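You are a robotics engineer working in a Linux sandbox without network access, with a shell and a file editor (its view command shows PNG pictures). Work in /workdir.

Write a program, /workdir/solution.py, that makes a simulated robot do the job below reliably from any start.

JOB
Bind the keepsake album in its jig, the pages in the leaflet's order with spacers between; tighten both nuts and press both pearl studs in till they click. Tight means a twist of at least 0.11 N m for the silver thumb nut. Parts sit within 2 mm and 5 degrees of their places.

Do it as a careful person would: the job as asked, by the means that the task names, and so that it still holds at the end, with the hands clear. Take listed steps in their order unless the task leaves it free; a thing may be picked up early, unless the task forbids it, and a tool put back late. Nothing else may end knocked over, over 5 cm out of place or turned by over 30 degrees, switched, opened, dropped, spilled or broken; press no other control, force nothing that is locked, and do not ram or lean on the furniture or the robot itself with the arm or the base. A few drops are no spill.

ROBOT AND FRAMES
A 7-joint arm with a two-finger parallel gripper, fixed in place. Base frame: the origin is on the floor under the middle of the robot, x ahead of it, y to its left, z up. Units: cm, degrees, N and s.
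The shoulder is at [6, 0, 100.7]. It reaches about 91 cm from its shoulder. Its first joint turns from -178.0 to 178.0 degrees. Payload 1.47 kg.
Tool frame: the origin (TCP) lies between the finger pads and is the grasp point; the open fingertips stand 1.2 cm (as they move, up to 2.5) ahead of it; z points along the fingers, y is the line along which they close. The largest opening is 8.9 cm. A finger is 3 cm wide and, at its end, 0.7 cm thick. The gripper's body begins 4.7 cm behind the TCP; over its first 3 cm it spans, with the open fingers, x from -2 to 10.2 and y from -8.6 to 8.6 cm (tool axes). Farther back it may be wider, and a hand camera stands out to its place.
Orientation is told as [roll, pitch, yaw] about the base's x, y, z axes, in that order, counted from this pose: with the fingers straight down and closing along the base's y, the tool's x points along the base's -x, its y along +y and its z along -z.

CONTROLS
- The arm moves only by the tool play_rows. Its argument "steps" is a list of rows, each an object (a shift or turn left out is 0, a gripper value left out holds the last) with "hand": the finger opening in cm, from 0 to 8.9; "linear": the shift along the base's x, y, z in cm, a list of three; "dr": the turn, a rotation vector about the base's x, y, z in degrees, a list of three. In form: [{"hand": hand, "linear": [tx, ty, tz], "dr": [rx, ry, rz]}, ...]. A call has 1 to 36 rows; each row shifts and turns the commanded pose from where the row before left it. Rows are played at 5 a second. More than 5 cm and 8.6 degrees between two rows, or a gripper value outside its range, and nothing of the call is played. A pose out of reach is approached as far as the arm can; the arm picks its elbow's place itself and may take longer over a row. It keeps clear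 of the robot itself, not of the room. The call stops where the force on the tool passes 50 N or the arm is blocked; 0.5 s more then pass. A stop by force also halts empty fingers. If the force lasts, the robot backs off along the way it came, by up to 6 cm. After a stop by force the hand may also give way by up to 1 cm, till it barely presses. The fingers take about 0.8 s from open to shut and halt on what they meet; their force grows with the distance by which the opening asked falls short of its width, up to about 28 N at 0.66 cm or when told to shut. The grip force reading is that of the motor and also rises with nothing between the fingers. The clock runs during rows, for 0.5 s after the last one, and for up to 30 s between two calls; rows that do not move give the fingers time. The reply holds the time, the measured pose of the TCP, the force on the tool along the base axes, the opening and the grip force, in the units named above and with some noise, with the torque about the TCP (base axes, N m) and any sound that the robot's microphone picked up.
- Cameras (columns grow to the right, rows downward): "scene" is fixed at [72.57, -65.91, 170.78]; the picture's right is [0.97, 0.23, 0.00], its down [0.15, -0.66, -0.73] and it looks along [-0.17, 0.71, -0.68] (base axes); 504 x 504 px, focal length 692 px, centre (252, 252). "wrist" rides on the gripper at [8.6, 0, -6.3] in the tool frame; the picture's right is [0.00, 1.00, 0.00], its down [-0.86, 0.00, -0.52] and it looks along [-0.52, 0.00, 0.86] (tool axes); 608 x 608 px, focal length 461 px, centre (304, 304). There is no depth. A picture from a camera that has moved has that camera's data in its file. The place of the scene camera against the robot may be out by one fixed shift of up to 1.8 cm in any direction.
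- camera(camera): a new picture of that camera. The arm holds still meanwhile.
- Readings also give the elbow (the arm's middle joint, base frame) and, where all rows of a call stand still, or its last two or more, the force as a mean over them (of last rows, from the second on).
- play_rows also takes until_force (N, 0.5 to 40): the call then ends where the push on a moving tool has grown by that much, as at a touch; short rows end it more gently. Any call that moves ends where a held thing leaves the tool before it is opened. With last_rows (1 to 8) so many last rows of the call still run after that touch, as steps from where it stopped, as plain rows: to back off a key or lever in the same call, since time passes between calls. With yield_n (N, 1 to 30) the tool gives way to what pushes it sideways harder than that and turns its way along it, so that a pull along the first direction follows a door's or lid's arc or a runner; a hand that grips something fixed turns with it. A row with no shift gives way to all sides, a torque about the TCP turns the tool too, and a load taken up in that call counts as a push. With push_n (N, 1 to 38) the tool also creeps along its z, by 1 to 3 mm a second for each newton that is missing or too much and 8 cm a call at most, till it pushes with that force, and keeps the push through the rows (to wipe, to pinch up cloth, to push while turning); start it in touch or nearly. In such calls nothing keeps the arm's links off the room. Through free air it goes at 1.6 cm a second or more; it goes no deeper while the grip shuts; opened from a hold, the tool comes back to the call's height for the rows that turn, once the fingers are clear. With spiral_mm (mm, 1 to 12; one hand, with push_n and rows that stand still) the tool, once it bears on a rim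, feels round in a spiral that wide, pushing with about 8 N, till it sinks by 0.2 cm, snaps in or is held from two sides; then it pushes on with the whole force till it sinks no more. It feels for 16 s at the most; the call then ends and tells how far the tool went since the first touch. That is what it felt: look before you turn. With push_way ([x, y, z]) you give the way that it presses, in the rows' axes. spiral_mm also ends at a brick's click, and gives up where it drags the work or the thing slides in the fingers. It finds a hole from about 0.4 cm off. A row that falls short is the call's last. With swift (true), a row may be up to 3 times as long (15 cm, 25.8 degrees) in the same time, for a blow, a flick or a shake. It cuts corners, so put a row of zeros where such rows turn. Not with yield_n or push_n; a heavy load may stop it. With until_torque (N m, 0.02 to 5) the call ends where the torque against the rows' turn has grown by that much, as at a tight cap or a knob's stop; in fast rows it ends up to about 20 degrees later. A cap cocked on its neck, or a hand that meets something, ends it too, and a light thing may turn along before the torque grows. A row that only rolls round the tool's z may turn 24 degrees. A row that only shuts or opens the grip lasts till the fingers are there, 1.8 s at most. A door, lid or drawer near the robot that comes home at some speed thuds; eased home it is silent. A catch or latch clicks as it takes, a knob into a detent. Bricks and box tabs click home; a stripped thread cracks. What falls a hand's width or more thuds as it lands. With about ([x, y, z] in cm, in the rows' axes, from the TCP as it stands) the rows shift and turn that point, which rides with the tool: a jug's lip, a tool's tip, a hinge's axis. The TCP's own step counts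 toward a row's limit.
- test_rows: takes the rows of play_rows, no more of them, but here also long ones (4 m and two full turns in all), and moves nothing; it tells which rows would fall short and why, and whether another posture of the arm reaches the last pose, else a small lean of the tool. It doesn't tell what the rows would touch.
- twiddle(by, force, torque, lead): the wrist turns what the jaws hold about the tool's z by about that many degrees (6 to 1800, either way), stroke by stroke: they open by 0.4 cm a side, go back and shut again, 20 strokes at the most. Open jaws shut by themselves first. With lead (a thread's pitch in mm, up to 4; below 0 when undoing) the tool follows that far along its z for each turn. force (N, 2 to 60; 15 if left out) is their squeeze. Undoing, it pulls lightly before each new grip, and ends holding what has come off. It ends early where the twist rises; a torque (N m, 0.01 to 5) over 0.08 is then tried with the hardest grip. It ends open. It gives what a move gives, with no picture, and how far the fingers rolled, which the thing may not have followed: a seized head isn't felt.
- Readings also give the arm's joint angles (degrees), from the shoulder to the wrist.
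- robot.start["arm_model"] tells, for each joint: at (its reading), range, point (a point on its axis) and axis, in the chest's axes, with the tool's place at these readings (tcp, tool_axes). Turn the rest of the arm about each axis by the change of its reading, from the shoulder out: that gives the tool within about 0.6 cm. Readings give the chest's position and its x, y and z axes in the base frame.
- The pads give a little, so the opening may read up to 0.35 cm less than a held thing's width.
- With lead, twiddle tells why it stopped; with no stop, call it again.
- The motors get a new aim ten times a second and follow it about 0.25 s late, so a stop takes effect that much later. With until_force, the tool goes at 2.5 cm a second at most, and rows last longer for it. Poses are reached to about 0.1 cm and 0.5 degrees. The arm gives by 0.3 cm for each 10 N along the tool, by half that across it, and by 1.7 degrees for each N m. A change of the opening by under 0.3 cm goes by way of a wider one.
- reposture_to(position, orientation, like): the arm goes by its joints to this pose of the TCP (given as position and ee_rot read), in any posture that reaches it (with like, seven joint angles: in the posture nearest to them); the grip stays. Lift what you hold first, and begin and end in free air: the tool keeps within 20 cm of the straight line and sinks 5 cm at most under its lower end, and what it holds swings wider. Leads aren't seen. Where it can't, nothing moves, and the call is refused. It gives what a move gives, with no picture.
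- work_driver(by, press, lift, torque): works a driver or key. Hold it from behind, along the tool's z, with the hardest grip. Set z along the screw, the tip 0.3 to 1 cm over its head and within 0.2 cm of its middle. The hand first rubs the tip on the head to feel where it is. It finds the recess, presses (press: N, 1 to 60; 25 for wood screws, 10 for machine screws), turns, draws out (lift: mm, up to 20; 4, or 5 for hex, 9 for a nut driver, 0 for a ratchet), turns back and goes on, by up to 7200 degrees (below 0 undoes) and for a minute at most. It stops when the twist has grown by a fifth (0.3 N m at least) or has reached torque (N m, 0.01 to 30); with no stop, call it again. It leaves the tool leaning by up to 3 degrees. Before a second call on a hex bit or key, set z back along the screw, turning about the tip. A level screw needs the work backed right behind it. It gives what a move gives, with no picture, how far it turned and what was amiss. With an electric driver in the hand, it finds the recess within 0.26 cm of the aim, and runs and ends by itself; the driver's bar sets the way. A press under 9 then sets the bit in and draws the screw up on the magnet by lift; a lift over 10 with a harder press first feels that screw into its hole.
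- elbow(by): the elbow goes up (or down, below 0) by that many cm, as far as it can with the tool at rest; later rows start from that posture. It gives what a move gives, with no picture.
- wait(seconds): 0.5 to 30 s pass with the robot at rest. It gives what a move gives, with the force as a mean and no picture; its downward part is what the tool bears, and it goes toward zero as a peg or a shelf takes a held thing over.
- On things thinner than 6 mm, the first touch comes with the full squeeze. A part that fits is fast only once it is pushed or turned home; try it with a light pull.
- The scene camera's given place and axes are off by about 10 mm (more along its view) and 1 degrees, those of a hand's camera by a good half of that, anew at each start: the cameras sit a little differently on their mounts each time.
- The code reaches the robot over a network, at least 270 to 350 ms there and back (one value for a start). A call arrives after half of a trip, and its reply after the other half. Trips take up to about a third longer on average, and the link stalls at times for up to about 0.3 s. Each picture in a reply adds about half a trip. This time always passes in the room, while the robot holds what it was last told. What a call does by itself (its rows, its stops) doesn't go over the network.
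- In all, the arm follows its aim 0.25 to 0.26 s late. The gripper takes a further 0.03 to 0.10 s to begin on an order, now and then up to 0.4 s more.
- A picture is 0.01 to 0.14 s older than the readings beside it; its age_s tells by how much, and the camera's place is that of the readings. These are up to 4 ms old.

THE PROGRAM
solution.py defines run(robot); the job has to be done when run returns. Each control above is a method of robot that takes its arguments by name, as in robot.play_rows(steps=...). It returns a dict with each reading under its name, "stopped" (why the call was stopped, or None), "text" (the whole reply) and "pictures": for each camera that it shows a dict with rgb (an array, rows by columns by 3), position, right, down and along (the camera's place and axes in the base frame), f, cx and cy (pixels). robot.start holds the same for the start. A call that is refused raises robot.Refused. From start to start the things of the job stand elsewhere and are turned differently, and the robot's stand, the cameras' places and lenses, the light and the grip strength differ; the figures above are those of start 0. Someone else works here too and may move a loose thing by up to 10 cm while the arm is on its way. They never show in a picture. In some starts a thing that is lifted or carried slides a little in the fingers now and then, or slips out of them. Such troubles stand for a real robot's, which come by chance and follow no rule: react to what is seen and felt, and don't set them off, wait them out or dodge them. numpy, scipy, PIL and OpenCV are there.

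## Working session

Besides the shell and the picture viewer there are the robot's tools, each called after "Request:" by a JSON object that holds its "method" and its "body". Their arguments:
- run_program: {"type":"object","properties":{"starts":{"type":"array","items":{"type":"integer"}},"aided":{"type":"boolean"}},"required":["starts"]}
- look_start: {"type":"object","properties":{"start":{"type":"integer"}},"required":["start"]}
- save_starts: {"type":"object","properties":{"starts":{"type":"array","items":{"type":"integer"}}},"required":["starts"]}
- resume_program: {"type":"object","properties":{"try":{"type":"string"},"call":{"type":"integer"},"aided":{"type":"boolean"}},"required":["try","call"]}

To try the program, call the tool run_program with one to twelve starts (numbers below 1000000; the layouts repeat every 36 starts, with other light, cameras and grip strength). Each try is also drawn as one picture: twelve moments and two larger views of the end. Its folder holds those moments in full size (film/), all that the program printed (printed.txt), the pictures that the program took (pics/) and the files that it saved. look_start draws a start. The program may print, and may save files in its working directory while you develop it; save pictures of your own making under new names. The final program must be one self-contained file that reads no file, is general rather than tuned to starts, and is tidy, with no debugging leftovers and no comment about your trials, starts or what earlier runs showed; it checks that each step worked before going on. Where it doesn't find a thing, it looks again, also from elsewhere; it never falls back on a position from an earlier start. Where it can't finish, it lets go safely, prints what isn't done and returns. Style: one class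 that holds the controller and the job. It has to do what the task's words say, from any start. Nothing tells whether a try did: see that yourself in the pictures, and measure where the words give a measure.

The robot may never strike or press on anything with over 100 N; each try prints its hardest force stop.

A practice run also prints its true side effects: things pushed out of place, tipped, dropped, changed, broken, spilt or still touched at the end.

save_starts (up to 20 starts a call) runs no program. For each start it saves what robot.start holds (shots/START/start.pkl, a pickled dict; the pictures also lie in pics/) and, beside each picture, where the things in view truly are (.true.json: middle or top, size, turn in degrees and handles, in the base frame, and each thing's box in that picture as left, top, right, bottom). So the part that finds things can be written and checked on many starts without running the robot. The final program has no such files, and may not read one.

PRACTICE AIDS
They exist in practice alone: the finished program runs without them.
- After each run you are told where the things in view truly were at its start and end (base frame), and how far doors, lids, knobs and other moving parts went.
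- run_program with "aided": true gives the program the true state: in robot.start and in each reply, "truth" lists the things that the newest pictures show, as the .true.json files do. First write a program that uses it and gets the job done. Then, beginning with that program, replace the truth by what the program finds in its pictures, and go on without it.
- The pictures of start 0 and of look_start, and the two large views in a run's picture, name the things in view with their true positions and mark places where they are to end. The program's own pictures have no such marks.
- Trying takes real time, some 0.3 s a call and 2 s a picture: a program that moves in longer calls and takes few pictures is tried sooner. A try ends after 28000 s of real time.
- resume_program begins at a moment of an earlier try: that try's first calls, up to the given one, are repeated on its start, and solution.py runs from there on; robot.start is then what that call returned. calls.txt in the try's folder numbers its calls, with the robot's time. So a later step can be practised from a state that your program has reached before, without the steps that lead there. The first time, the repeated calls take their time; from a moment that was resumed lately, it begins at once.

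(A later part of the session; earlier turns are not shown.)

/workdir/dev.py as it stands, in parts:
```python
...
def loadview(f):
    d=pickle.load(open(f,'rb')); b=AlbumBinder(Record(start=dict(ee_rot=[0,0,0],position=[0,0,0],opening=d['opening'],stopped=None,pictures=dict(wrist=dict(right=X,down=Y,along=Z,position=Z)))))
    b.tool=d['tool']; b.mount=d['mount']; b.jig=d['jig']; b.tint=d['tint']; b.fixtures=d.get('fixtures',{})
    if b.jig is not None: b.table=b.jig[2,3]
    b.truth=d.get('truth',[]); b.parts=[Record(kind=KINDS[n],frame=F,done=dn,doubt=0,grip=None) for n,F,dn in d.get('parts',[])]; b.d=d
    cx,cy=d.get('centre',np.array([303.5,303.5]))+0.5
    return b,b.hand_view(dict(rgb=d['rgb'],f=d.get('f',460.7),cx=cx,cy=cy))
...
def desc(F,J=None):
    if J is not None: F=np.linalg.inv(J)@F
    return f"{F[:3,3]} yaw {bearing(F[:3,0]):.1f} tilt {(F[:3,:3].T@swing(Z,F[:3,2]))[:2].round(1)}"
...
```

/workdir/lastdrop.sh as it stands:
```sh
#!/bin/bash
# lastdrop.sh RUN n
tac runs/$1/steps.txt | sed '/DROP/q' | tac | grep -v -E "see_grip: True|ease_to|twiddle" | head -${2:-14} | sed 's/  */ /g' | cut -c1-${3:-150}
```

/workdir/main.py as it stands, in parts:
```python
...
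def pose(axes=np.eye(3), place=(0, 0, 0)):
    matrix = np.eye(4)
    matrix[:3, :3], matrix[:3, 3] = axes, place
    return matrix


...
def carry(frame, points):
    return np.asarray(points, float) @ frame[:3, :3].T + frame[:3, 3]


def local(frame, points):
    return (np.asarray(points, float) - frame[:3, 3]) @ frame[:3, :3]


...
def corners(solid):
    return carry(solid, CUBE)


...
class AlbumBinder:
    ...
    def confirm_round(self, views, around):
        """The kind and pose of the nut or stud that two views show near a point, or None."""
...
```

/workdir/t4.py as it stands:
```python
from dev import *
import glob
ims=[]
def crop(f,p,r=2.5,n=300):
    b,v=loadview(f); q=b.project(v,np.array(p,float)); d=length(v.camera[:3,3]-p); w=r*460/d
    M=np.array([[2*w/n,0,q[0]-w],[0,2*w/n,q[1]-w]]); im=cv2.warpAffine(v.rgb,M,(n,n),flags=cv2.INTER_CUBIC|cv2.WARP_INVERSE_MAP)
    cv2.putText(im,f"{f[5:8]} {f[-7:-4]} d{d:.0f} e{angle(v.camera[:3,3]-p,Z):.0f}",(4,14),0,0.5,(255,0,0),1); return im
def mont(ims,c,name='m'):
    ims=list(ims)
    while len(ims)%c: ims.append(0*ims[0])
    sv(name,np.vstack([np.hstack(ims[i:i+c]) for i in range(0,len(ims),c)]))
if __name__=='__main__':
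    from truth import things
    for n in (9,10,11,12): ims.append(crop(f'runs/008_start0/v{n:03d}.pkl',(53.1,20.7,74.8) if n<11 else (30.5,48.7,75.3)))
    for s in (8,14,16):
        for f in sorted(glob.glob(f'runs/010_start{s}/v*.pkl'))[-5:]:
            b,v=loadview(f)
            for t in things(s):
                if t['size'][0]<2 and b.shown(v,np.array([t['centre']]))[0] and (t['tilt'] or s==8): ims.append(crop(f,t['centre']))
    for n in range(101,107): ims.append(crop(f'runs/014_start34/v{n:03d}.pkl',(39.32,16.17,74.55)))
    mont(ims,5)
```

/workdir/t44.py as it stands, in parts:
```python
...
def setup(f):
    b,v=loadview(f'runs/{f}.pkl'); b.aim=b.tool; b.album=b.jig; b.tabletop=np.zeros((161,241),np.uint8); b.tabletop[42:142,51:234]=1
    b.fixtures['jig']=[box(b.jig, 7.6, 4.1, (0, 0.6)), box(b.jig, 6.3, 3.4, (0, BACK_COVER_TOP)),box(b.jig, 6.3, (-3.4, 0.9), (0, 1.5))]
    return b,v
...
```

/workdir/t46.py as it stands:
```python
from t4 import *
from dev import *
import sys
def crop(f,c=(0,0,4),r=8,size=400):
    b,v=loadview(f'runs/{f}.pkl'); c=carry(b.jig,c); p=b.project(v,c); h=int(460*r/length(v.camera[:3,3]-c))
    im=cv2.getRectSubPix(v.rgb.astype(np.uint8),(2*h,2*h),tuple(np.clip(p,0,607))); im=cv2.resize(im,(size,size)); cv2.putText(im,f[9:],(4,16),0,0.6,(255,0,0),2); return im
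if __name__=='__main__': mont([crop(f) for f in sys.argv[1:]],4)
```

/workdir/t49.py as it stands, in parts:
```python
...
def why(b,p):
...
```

Request:
{"method": "run_program", "body": {"starts": [223,224,225,236], "aided": true}}

```text
start 223: the program ran to its end; ended at 2242 s after 865 calls; force stops 0; side effects: none; picture: runs/049_start223/film.png
truly, at the start (base frame, cm): spacer strip middle [27.2, 30.5, 75.8], turned -45.0 degrees; pink page middle [69.8, 2.1, 75.9], turned -46.0 degrees; spacer strip middle [30.0, 33.3, 75.8], turned -45.0 degrees; yellow page middle [66.2, 17.6, 75.9], turned -46.0 degrees; spacer strip middle [32.9, 36.1, 75.8], turned -45.0 degrees; green page middle [63.9, -3.6, 75.9], turned -46.0 degrees; spacer strip middle [35.7, 39.0, 75.8], turned -45.0 degrees; blue page middle [60.3, 11.8, 75.9], turned -46.0 degrees; spacer strip middle [38.5, 41.8, 75.8], turned -45.0 degrees; purple page middle [54.4, 6.1, 75.9], turned -46.0 degrees; spacer strip middle [41.4, 44.6, 75.8], turned -45.0 degrees; front cover middle [82.6, 1.6, 75.1], turned 132.0 degrees; silver thumb nut middle [39.4, 20.9, 74.5], turned -98.0 degrees; pearl stud middle [36.9, 26.2, 74.8], turned 67.0 degrees; silver thumb nut middle [43.8, 56.3, 74.5], turned -103.0 degrees; pearl stud middle [39.3, 29.0, 74.8], turned -98.0 degrees
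truly, at the end (base frame, cm): pink page middle [48.8, 28.7, 75.7], turned -45.0 degrees; yellow page middle [48.8, 28.7, 76.3], turned -44.0 degrees; green page middle [48.8, 28.7, 77.0], turned -45.0 degrees; blue page middle [48.8, 28.7, 77.6], turned -44.0 degrees; purple page middle [48.8, 28.7, 78.2], turned -45.0 degrees; front cover middle [48.8, 28.8, 78.7], turned -45.0 degrees; silver thumb nut middle [47.6, 32.6, 79.4], turned 180.0 degrees; pearl stud middle [36.9, 26.2, 74.8], turned 67.0 degrees; silver thumb nut middle [55.9, 35.5, 75.0], turned 96.0 degrees; pearl stud middle [39.3, 29.0, 74.8], turned -98.0 degrees; back cover middle [48.8, 28.7, 77.2], turned -45.0 degrees; spacer rest middle [32.1, 39.7, 74.8], turned -45.0 degrees; album leaflet middle [65.0, 40.7, 87.3], turned -45.0 degrees; page rest middle [65.0, 7.0, 74.8], turned -46.0 degrees
Stopped, since no thumb nut was found. Not done: tightening the nuts, pressing in the studs, seating the album in its jig.
t 2241.6 13 {7: ['blue page'], 12: ['thumb nut', 'thumb nut'], 13: ['thumb nut']}

start 224: the program ran to its end; ended at 2207 s after 894 calls; force stops 0; side effects: none; picture: runs/049_start224/film.png
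truly, at the start (base frame, cm): spacer strip middle [23.7, 34.0, 75.8], turned -45.0 degrees; pink page middle [67.2, 4.1, 75.9], turned -47.0 degrees; spacer strip middle [26.5, 36.8, 75.8], turned -45.0 degrees; yellow page middle [64.0, 19.6, 75.9], turned -47.0 degrees; spacer strip middle [29.3, 39.7, 75.8], turned -45.0 degrees; green page middle [61.2, -1.5, 75.9], turned -47.0 degrees; spacer strip middle [32.2, 42.5, 75.8], turned -45.0 degrees; blue page middle [58.0, 14.0, 75.9], turned -47.0 degrees; spacer strip middle [35.0, 45.3, 75.8], turned -45.0 degrees; purple page middle [51.9, 8.4, 75.9], turned -47.0 degrees; spacer strip middle [37.8, 48.2, 75.8], turned -45.0 degrees; front cover middle [82.9, 8.5, 75.1], turned -161.0 degrees; silver thumb nut middle [41.6, 17.9, 74.5], turned -82.0 degrees; pearl stud middle [16.7, 36.4, 74.8], turned 37.0 degrees; silver thumb nut middle [30.7, 53.0, 75.3], turned 88.0 degrees; pearl stud middle [15.7, 46.6, 74.8], turned -93.0 degrees
truly, at the end (base frame, cm): pink page middle [45.3, 32.2, 75.7], turned -45.0 degrees; yellow page middle [45.3, 32.3, 76.3], turned -45.0 degrees; green page middle [45.3, 32.2, 77.0], turned -45.0 degrees; blue page middle [45.3, 32.2, 77.6], turned -45.0 degrees; purple page middle [45.3, 32.3, 78.2], turned -45.0 degrees; front cover middle [45.3, 32.3, 78.7], turned -45.0 degrees; silver thumb nut middle [44.1, 36.1, 79.4], turned 36.0 degrees; pearl stud middle [16.7, 36.4, 74.8], turned 37.0 degrees; silver thumb nut middle [49.9, 41.4, 74.5], turned 134.0 degrees; pearl stud middle [15.7, 46.6, 74.8], turned -93.0 degrees; back cover middle [45.3, 32.2, 77.2], turned -45.0 degrees; album leaflet middle [61.7, 44.5, 87.3], turned -45.0 degrees; spacer rest middle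 [28.5, 43.3, 74.8], turned -45.0 degrees; page rest middle [62.6, 9.0, 74.8], turned -47.0 degrees
Stopped, since no thumb nut was found. Not done: tightening the nuts, pressing in the studs, seating the album in its jig.
t 2207.0 13 {1: ['pink page'], 7: ['blue page'], 11: ['front cover'], 12: ['thumb nut', 'thumb nut'], 13: ['thumb nut']}

start 225: the program ran to its end; ended at 3213 s after 1248 calls; force stops 0; side effects: none; picture: runs/049_start225/film.png
truly, at the start (base frame, cm): spacer strip middle [30.8, 34.0, 75.8], turned -45.0 degrees; pink page middle [70.4, 8.3, 75.9], turned -48.0 degrees; spacer strip middle [33.6, 36.8, 75.8], turned -45.0 degrees; yellow page middle [67.3, 23.9, 75.9], turned -48.0 degrees; spacer strip middle [36.4, 39.7, 75.8], turned -45.0 degrees; green page middle [64.3, 2.8, 75.9], turned -48.0 degrees; spacer strip middle [39.2, 42.5, 75.8], turned -45.0 degrees; blue page middle [61.2, 18.4, 75.9], turned -48.0 degrees; spacer strip middle [42.1, 45.3, 75.8], turned -45.0 degrees; purple page middle [55.2, 12.8, 75.9], turned -48.0 degrees; spacer strip middle [44.9, 48.2, 75.8], turned -45.0 degrees; front cover middle [80.2, 15.3, 75.4], turned 136.0 degrees; silver thumb nut middle [43.9, 21.0, 74.5], turned -98.0 degrees; pearl stud middle [19.8, 38.9, 74.8], turned -117.0 degrees; silver thumb nut middle [48.7, 22.7, 74.5], turned -97.0 degrees; pearl stud middle [37.5, 24.0, 74.8], turned -2.0 degrees
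truly, at the end (base frame, cm): pink page middle [52.3, 32.2, 75.7], turned -45.0 degrees; yellow page middle [52.4, 32.2, 76.3], turned -45.0 degrees; green page middle [52.4, 32.2, 76.9], turned -45.0 degrees; blue page middle [52.3, 32.2, 77.6], turned -45.0 degrees; purple page middle [52.3, 32.2, 78.2], turned -45.0 degrees; front cover middle [52.3, 32.3, 78.7], turned -45.0 degrees; silver thumb nut middle [51.1, 36.1, 79.4], turned -113.0 degrees; pearl stud middle [54.5, 28.9, 79.4], turned -128.0 degrees; silver thumb nut middle [56.2, 31.0, 79.4], turned -78.0 degrees; pearl stud middle [49.0, 34.4, 79.4], turned 90.0 degrees; back cover middle [52.3, 32.2, 77.2], turned -45.0 degrees; spacer rest middle [35.6, 43.3, 74.8], turned -45.0 degrees; page rest middle [66.0, 13.3, 74.8], turned -48.0 degrees; album leaflet middle [68.6, 44.2, 87.3], turned -45.0 degrees
The album is bound.
t 3212.4 16 {3: ['yellow page'], 9: ['purple page'], 12: ['thumb nut', 'thumb nut'], 13: ['thumb nut', 'thumb nut'], 14: ['pearl stud', 'pearl stud'], 15: ['pearl stud']}

start 236: the program ran to its end; ended at 2500 s after 1037 calls; force stops 0; side effects: none; picture: runs/049_start236/film.png
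truly, at the start (base frame, cm): spacer strip middle [37.1, 25.5, 75.8], turned -45.0 degrees; pink page middle [78.6, -2.1, 75.9], turned -50.0 degrees; spacer strip middle [39.9, 28.3, 75.8], turned -45.0 degrees; yellow page middle [76.1, 13.6, 75.9], turned -50.0 degrees; spacer strip middle [42.7, 31.2, 75.8], turned -45.0 degrees; green page middle [72.3, -7.3, 75.9], turned -50.0 degrees; spacer strip middle [45.6, 34.0, 75.8], turned -45.0 degrees; blue page middle [68.8, 10.7, 75.7], turned -52.0 degrees; spacer strip middle [48.4, 36.8, 75.8], turned -45.0 degrees; purple page middle [63.6, 3.1, 75.9], turned -50.0 degrees; spacer strip middle [51.2, 39.6, 75.8], turned -45.0 degrees; front cover middle [86.1, 5.0, 75.0], turned -136.0 degrees; silver thumb nut middle [57.9, 13.0, 74.5], turned -111.0 degrees; pearl stud middle [27.0, 34.2, 74.8], turned -33.0 degrees; silver thumb nut middle [24.4, 36.3, 74.5], turned 171.0 degrees; pearl stud middle [54.5, 15.4, 74.8], turned 139.0 degrees
truly, at the end (base frame, cm): spacer strip middle [60.8, 26.6, 75.2], turned -45.0 degrees; pink page middle [59.4, 25.3, 75.7], turned -45.0 degrees; spacer strip middle [60.8, 26.6, 75.8], turned -45.0 degrees; yellow page middle [59.5, 25.3, 76.3], turned -45.0 degrees; spacer strip middle [60.8, 26.6, 76.4], turned -45.0 degrees; green page middle [59.5, 25.2, 76.9], turned -45.0 degrees; spacer strip middle [60.8, 26.5, 77.0], turned -45.0 degrees; blue page middle [59.5, 25.3, 77.6], turned -45.0 degrees; spacer strip middle [60.8, 26.6, 77.6], turned -45.0 degrees; purple page middle [59.4, 25.3, 78.2], turned -45.0 degrees; spacer strip middle [60.8, 26.6, 78.2], turned -45.0 degrees; front cover middle [59.4, 25.3, 78.7], turned -45.0 degrees; silver thumb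 nut middle [63.3, 24.0, 79.4], turned -163.0 degrees; pearl stud middle [56.1, 27.5, 79.4], turned 40.0 degrees; silver thumb nut middle [58.2, 29.1, 79.4], turned -171.0 degrees; pearl stud middle [61.6, 21.9, 79.4], turned 119.0 degrees
The album is bound.
t 2500.2 16 {3: ['yellow page'], 5: ['green page'], 12: ['thumb nut', 'thumb nut'], 13: ['thumb nut', 'thumb nut'], 14: ['pearl stud'], 15: ['pearl stud', 'pearl stud']}
```

```bash
cd /workdir; for r in 223 224; do echo == $r; ./lastdrop.sh 049_start$r 60 150 | grep -v -E "changes|examine: False" | head -16; done; grep -h -E "drag|slide" runs/049_start225/steps.txt runs/049_start236/steps.txt runs/049_start224/steps.txt | sed 's/  */ /g' | cut -c1-150
```

```text
== 223
1493 DROP thumb nut 18/21 [0.42 2.8 9.85] yaw -47.1 tilt [0.2 1.5]
1498 v115 insert: False thumb nut mouth [3.61 2.12 5.75] foot None
1508 v117 view_album: [-0.02 0.21 4.92] yaw 0.1 tilt [-3.3 -0.6]
1508 v117 standing_at: False
1524 v119 examine: True thumb nut [0.26 3.18 0.81] yaw 18.4 tilt [-34.7 -90.5]
1524 v119 pick: None thumb nut [0.26 3.18 0.81] yaw 18.4 tilt [-34.7 -90.5]
1524 v119 pick: None thumb nut [0.26 3.18 0.81] yaw 18.4 tilt [-34.7 -90.5]
1552 v119 drag: True [0.26 3.18 0.81] yaw 18.4 tilt [-34.7 -90.5] lean 0 yaw -44 end [-1.65 -0.32 7.93]
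1562 v121 lose: thumb nut was [0.26 3.18 0.81] now [[21.6, 18.6, 0.9], [0.3, 9.8, 0.9], [-22.0, 15.4, 0.9], [-0.2, -20.5, 0.9], [-8.6, -21.3, 0.9]]
1605 v125 lose: thumb nut was [ -8.6 -21.3 0.9] now [[21.6, 18.6, 0.9], [0.3, 9.8, 0.9], [-21.8, 15.4, 0.9], [-0.2, -20.5, 0.9]]
1645 v129 lose: thumb nut was [ -0.2 -20.5 0.9] now [[21.6, 18.6, 0.9], [0.2, 9.8, 0.9], [-21.8, 15.4, 0.9], [-8.8, -22.5, 0.9]]
1653 v131 examine: True thumb nut [ 0.24 10.07 0.98] yaw 46.7 tilt [ -57.3 -115. ]
1653 v131 pick: None thumb nut [ 0.24 10.07 0.98] yaw 46.7 tilt [ -57.3 -115. ]
1653 v131 pick: None thumb nut [ 0.24 10.07 0.98] yaw 46.7 tilt [ -57.3 -115. ]
1653 v131 drag: False [ 0.24 10.07 0.98] yaw 46.7 tilt [ -57.3 -115. ] lean 20 yaw -135 end [-6.04 4.67 9.52]
1674 v133 lose: thumb nut was [ 0.24 10.07 0.98] now [[21.6, 18.6, 0.9], [-21.8, 15.4, 0.9], [-8.2, -21.4, 0.9], [0.3, 9.8, 0.9], [-2.1, -21.7, 0.9]]
== 224
1600 DROP thumb nut 9/13 [-4.87 2.64 10.01] yaw 45.4 tilt [-0.2 0.1]
1605 v123 insert: False thumb nut mouth [3.66 2.06 5.66] foot None
1614 v125 view_album: [0. 0.14 4.96] yaw 0.1 tilt [-2.9 0.4]
1614 v125 standing_at: False
1630 v127 examine: True thumb nut [-4.68 3.06 0.84] yaw 10.5 tilt [ 31.6 -81. ]
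1630 v127 pick: None thumb nut [-4.68 3.06 0.84] yaw 10.5 tilt [ 31.6 -81. ]
1630 v127 pick: None thumb nut [-4.68 3.06 0.84] yaw 10.5 tilt [ 31.6 -81. ]
1656 v127 drag: True [-4.68 3.06 0.84] yaw 10.5 tilt [ 31.6 -81. ] lean 1 yaw -46 end [-3.31 -0.57 7.83]
1666 v129 lose: thumb nut was [-4.68 3.06 0.84] now [[-0.9, 9.2, 0.9]]
1676 v131 examine: True thumb nut [-0.79 9.48 0.65] yaw 45.2 tilt [0. 0.]
1676 v131 pick: None thumb nut [-0.79 9.48 0.65] yaw 45.2 tilt [0. 0.]
1676 v131 pick: None thumb nut [-0.79 9.48 0.65] yaw 45.2 tilt [0. 0.]
1706 v131 drag: True [-0.79 9.48 0.65] yaw 45.2 tilt [0. 0.] lean 0 yaw -45 end [-0.24 8.25 7.97]
1716 v133 lose: thumb nut was [-0.79 9.48 0.65] now [[-2.1, 9.3, 0.9], [-3.6, 14.9, 0.9], [-15.8, 13.6, 0.9], [3.5, 13.3, 0.9]]
1729 v135 examine: True thumb nut [-2.01 9.63 0.65] yaw 45.2 tilt [0. 0.]
1729 v135 pick: None thumb nut [-2.01 9.63 0.65] yaw 45.2 tilt [0. 0.]
744 v60 slide_rest: True [-2. -8. 0.] now [ 21. -11.64 0.4 ]
814 v64 slide_rest: True [1.95 7.97 0. ] now [22.09 -7.03 0.4 ]
831 v64 slide_rest: True [0.86 3.36 0. ] now [23.11 -3.61 0.4 ]
436 v39 drag: True [ 1.63 -4.06 1.73] yaw -0.4 tilt [32.9 -0.3] lean 0 yaw -46 end [ 1.56 -4. 10.64]
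493 v45 drag: True [ 1.34 -5.9 1. ] yaw 4.4 tilt [15.3 -0.5] lean 20 yaw -41 end [ 1.02 -12.54 8.64]
847 v71 slide_rest: True [-4. -8. 0.] now [ 22.35 -12.87 0.4 ]
917 v75 slide_rest: True [3.86 7.88 0. ] now [ 22.31 -12.85 0.4 ]
935 v75 slide_rest: True [3.89 7.86 0. ] now [26.2 -5.05 0.4 ]
1429 v115 drag: False [ 1.72 -2.27 0.42] yaw -30.7 tilt [ 35.2 -89.9] lean 31 yaw -105 end [ -0.67 -10.75 9.22]
1499 v119 drag: True [ 2.14 -2.82 0.99] yaw -38.4 tilt [ 36. -102.2] lean 0 yaw -45 end [7.95 0.83 7.6 ]
532 v45 drag: True [ 5.97 -4.29 1.74] yaw 1.5 tilt [36.8 0.3] lean 0 yaw -44 end [ 6.13 -4.24 10.54]
1656 v127 drag: True [-4.68 3.06 0.84] yaw 10.5 tilt [ 31.6 -81. ] lean 1 yaw -46 end [-3.31 -0.57 7.83]
1706 v131 drag: True [-0.79 9.48 0.65] yaw 45.2 tilt [0. 0.] lean 0 yaw -45 end [-0.24 8.25 7.97]
1756 v135 drag: True [-2.01 9.63 0.65] yaw 45.2 tilt [0. 0.] lean 0 yaw -225 end [-1.54 8.38 8.02]
1778 v139 drag: False [-3.22 9.9 0.65] yaw 45.2 tilt [-0. 0.] lean 31 yaw -165 end [-12.18 7.04 8.35]
1812 v143 drag: False [ 3.07 12.8 2.02] yaw 17.6 tilt [-31. -83.3] lean 31 yaw -75 end [5.31 4.15 8.28]
1890 v155 drag: False [-3.22 9.9 0.65] yaw 45.2 tilt [0. 0.] lean 31 yaw -165 end [-12.37 7.09 8.22]
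1920 v159 drag: False [ 3.27 12.7 2.16] yaw 7.0 tilt [-29.7 -79.9] lean 31 yaw -75 end [5.31 4.04 8.15]
2005 v171 drag: False [-3.23 9.91 0.65] yaw 45.2 tilt [-0. 0.] lean 31 yaw -165 end [-12.27 7.16 8.25]
```

```bash
cd /workdir; cat > t53.py <<'E'
from t49 import *
for f,F in (('049_start224/v131',pose(place=(-0.79,9.48,0.65))),('049_start223/v131',None)):
    b,v=setup(f)
    if F is None:
        b0,v0=loadview('runs/049_start223/v130.pkl'); F=np.linalg.inv(b.jig)@b.confirm_round([v0,v],carry(b.jig,(0.2,9.8,0.9)))[1]
    b.parts=[q for q in b.parts if q.done or q.kind.flat]
    p=Record(kind=NUT,frame=b.jig@F); print(f,desc(p.frame,b.jig),local(b.jig,corners(b.fixtures['leaflet'][0]))[[1,5]].tolist()); why(b,p)
from t46 import *
mont([crop('049_start224/v131',(-1,9,0),5),crop('049_start223/v131',(0,10,0),5),crop('049_start224/v127',(-4,3,1),6),crop('049_start223/v119',(0,3,1),6)],4)
E
python3 t53.py
```

```text
049_start224/v131 [-0.79  9.48  0.65] yaw 0.0 tilt [0. 0.] [[-18.272953418298563, 9.809063398796646, 0.5417061320029575], [23.92497110599203, 10.13560528227409, 0.2799118604643809]]
    774 (np.float64(0.0), 'shut', ('leaflet', 'table'))
    601 (np.float64(0.0), 'shut', ('leaflet',))
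    22 (np.float64(0.0), 'shut', ('blue page', 'front cover', 'green page', 'leaflet', 'purple page', 'spacer', 'table'))
    19 (np.float64(0.0), 'shut', ('blue page', 'front cover', 'green page', 'leaflet', 'purple page', 'spacer', 'table', 'yellow page'))
    15 (np.float64(0.0), 'shut', ('blue page', 'front cover', 'leaflet', 'purple page', 'spacer', 'table'))
    12 (np.float64(0.0), 'shut', ('front cover', 'leaflet', 'purple page', 'spacer', 'table'))
    10 (np.float64(0.0), 'shut', ('table',))
    6 (np.float64(0.0), 'shut', ('blue page', 'green page', 'leaflet', 'spacer', 'table'))
    6 (np.float64(0.0), 'shut', ('blue page', 'front cover', 'green page', 'jig', 'leaflet', 'pink page', 'posts', 'purple page', 'spacer', 'table', 'yellow page'))
049_start223/v131 [ 0.24 10.07  0.98] yaw 46.7 tilt [ -57.3 -115. ] [[-18.002897118967837, 9.748784350634951, 0.016798271521579977], [24.197023815523973, 9.77473624827458, 0.09425549615794182]]
    523 (np.float64(0.0), 'shut', ('leaflet',))
    255 (np.float64(0.0), 'shut', ('leaflet', 'table'))
    5 (np.float64(0.0), 'shut', ('front cover', 'leaflet', 'purple page', 'spacer', 'table'))
    3 (np.float64(0.0), 'shut', ('blue page', 'leaflet', 'purple page', 'spacer', 'table'))
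    2 (np.float64(0.0), 'shut', ('blue page', 'green page', 'leaflet', 'purple page', 'spacer', 'table'))
    2 (np.float64(0.0), 'shut', ('blue page', 'front cover', 'leaflet', 'purple page', 'spacer', 'table'))
    2 (np.float64(0.0), 'shut', ('blue page', 'front cover', 'green page', 'leaflet', 'purple page', 'spacer', 'table'))
    2 (np.float64(0.0), 'shut', ('blue page', 'front cover', 'green page', 'leaflet', 'purple page', 'spacer', 'table', 'yellow page'))
    1 (np.float64(0.0), 'shut', ('green page', 'leaflet', 'spacer', 'table', 'yellow page'))
```

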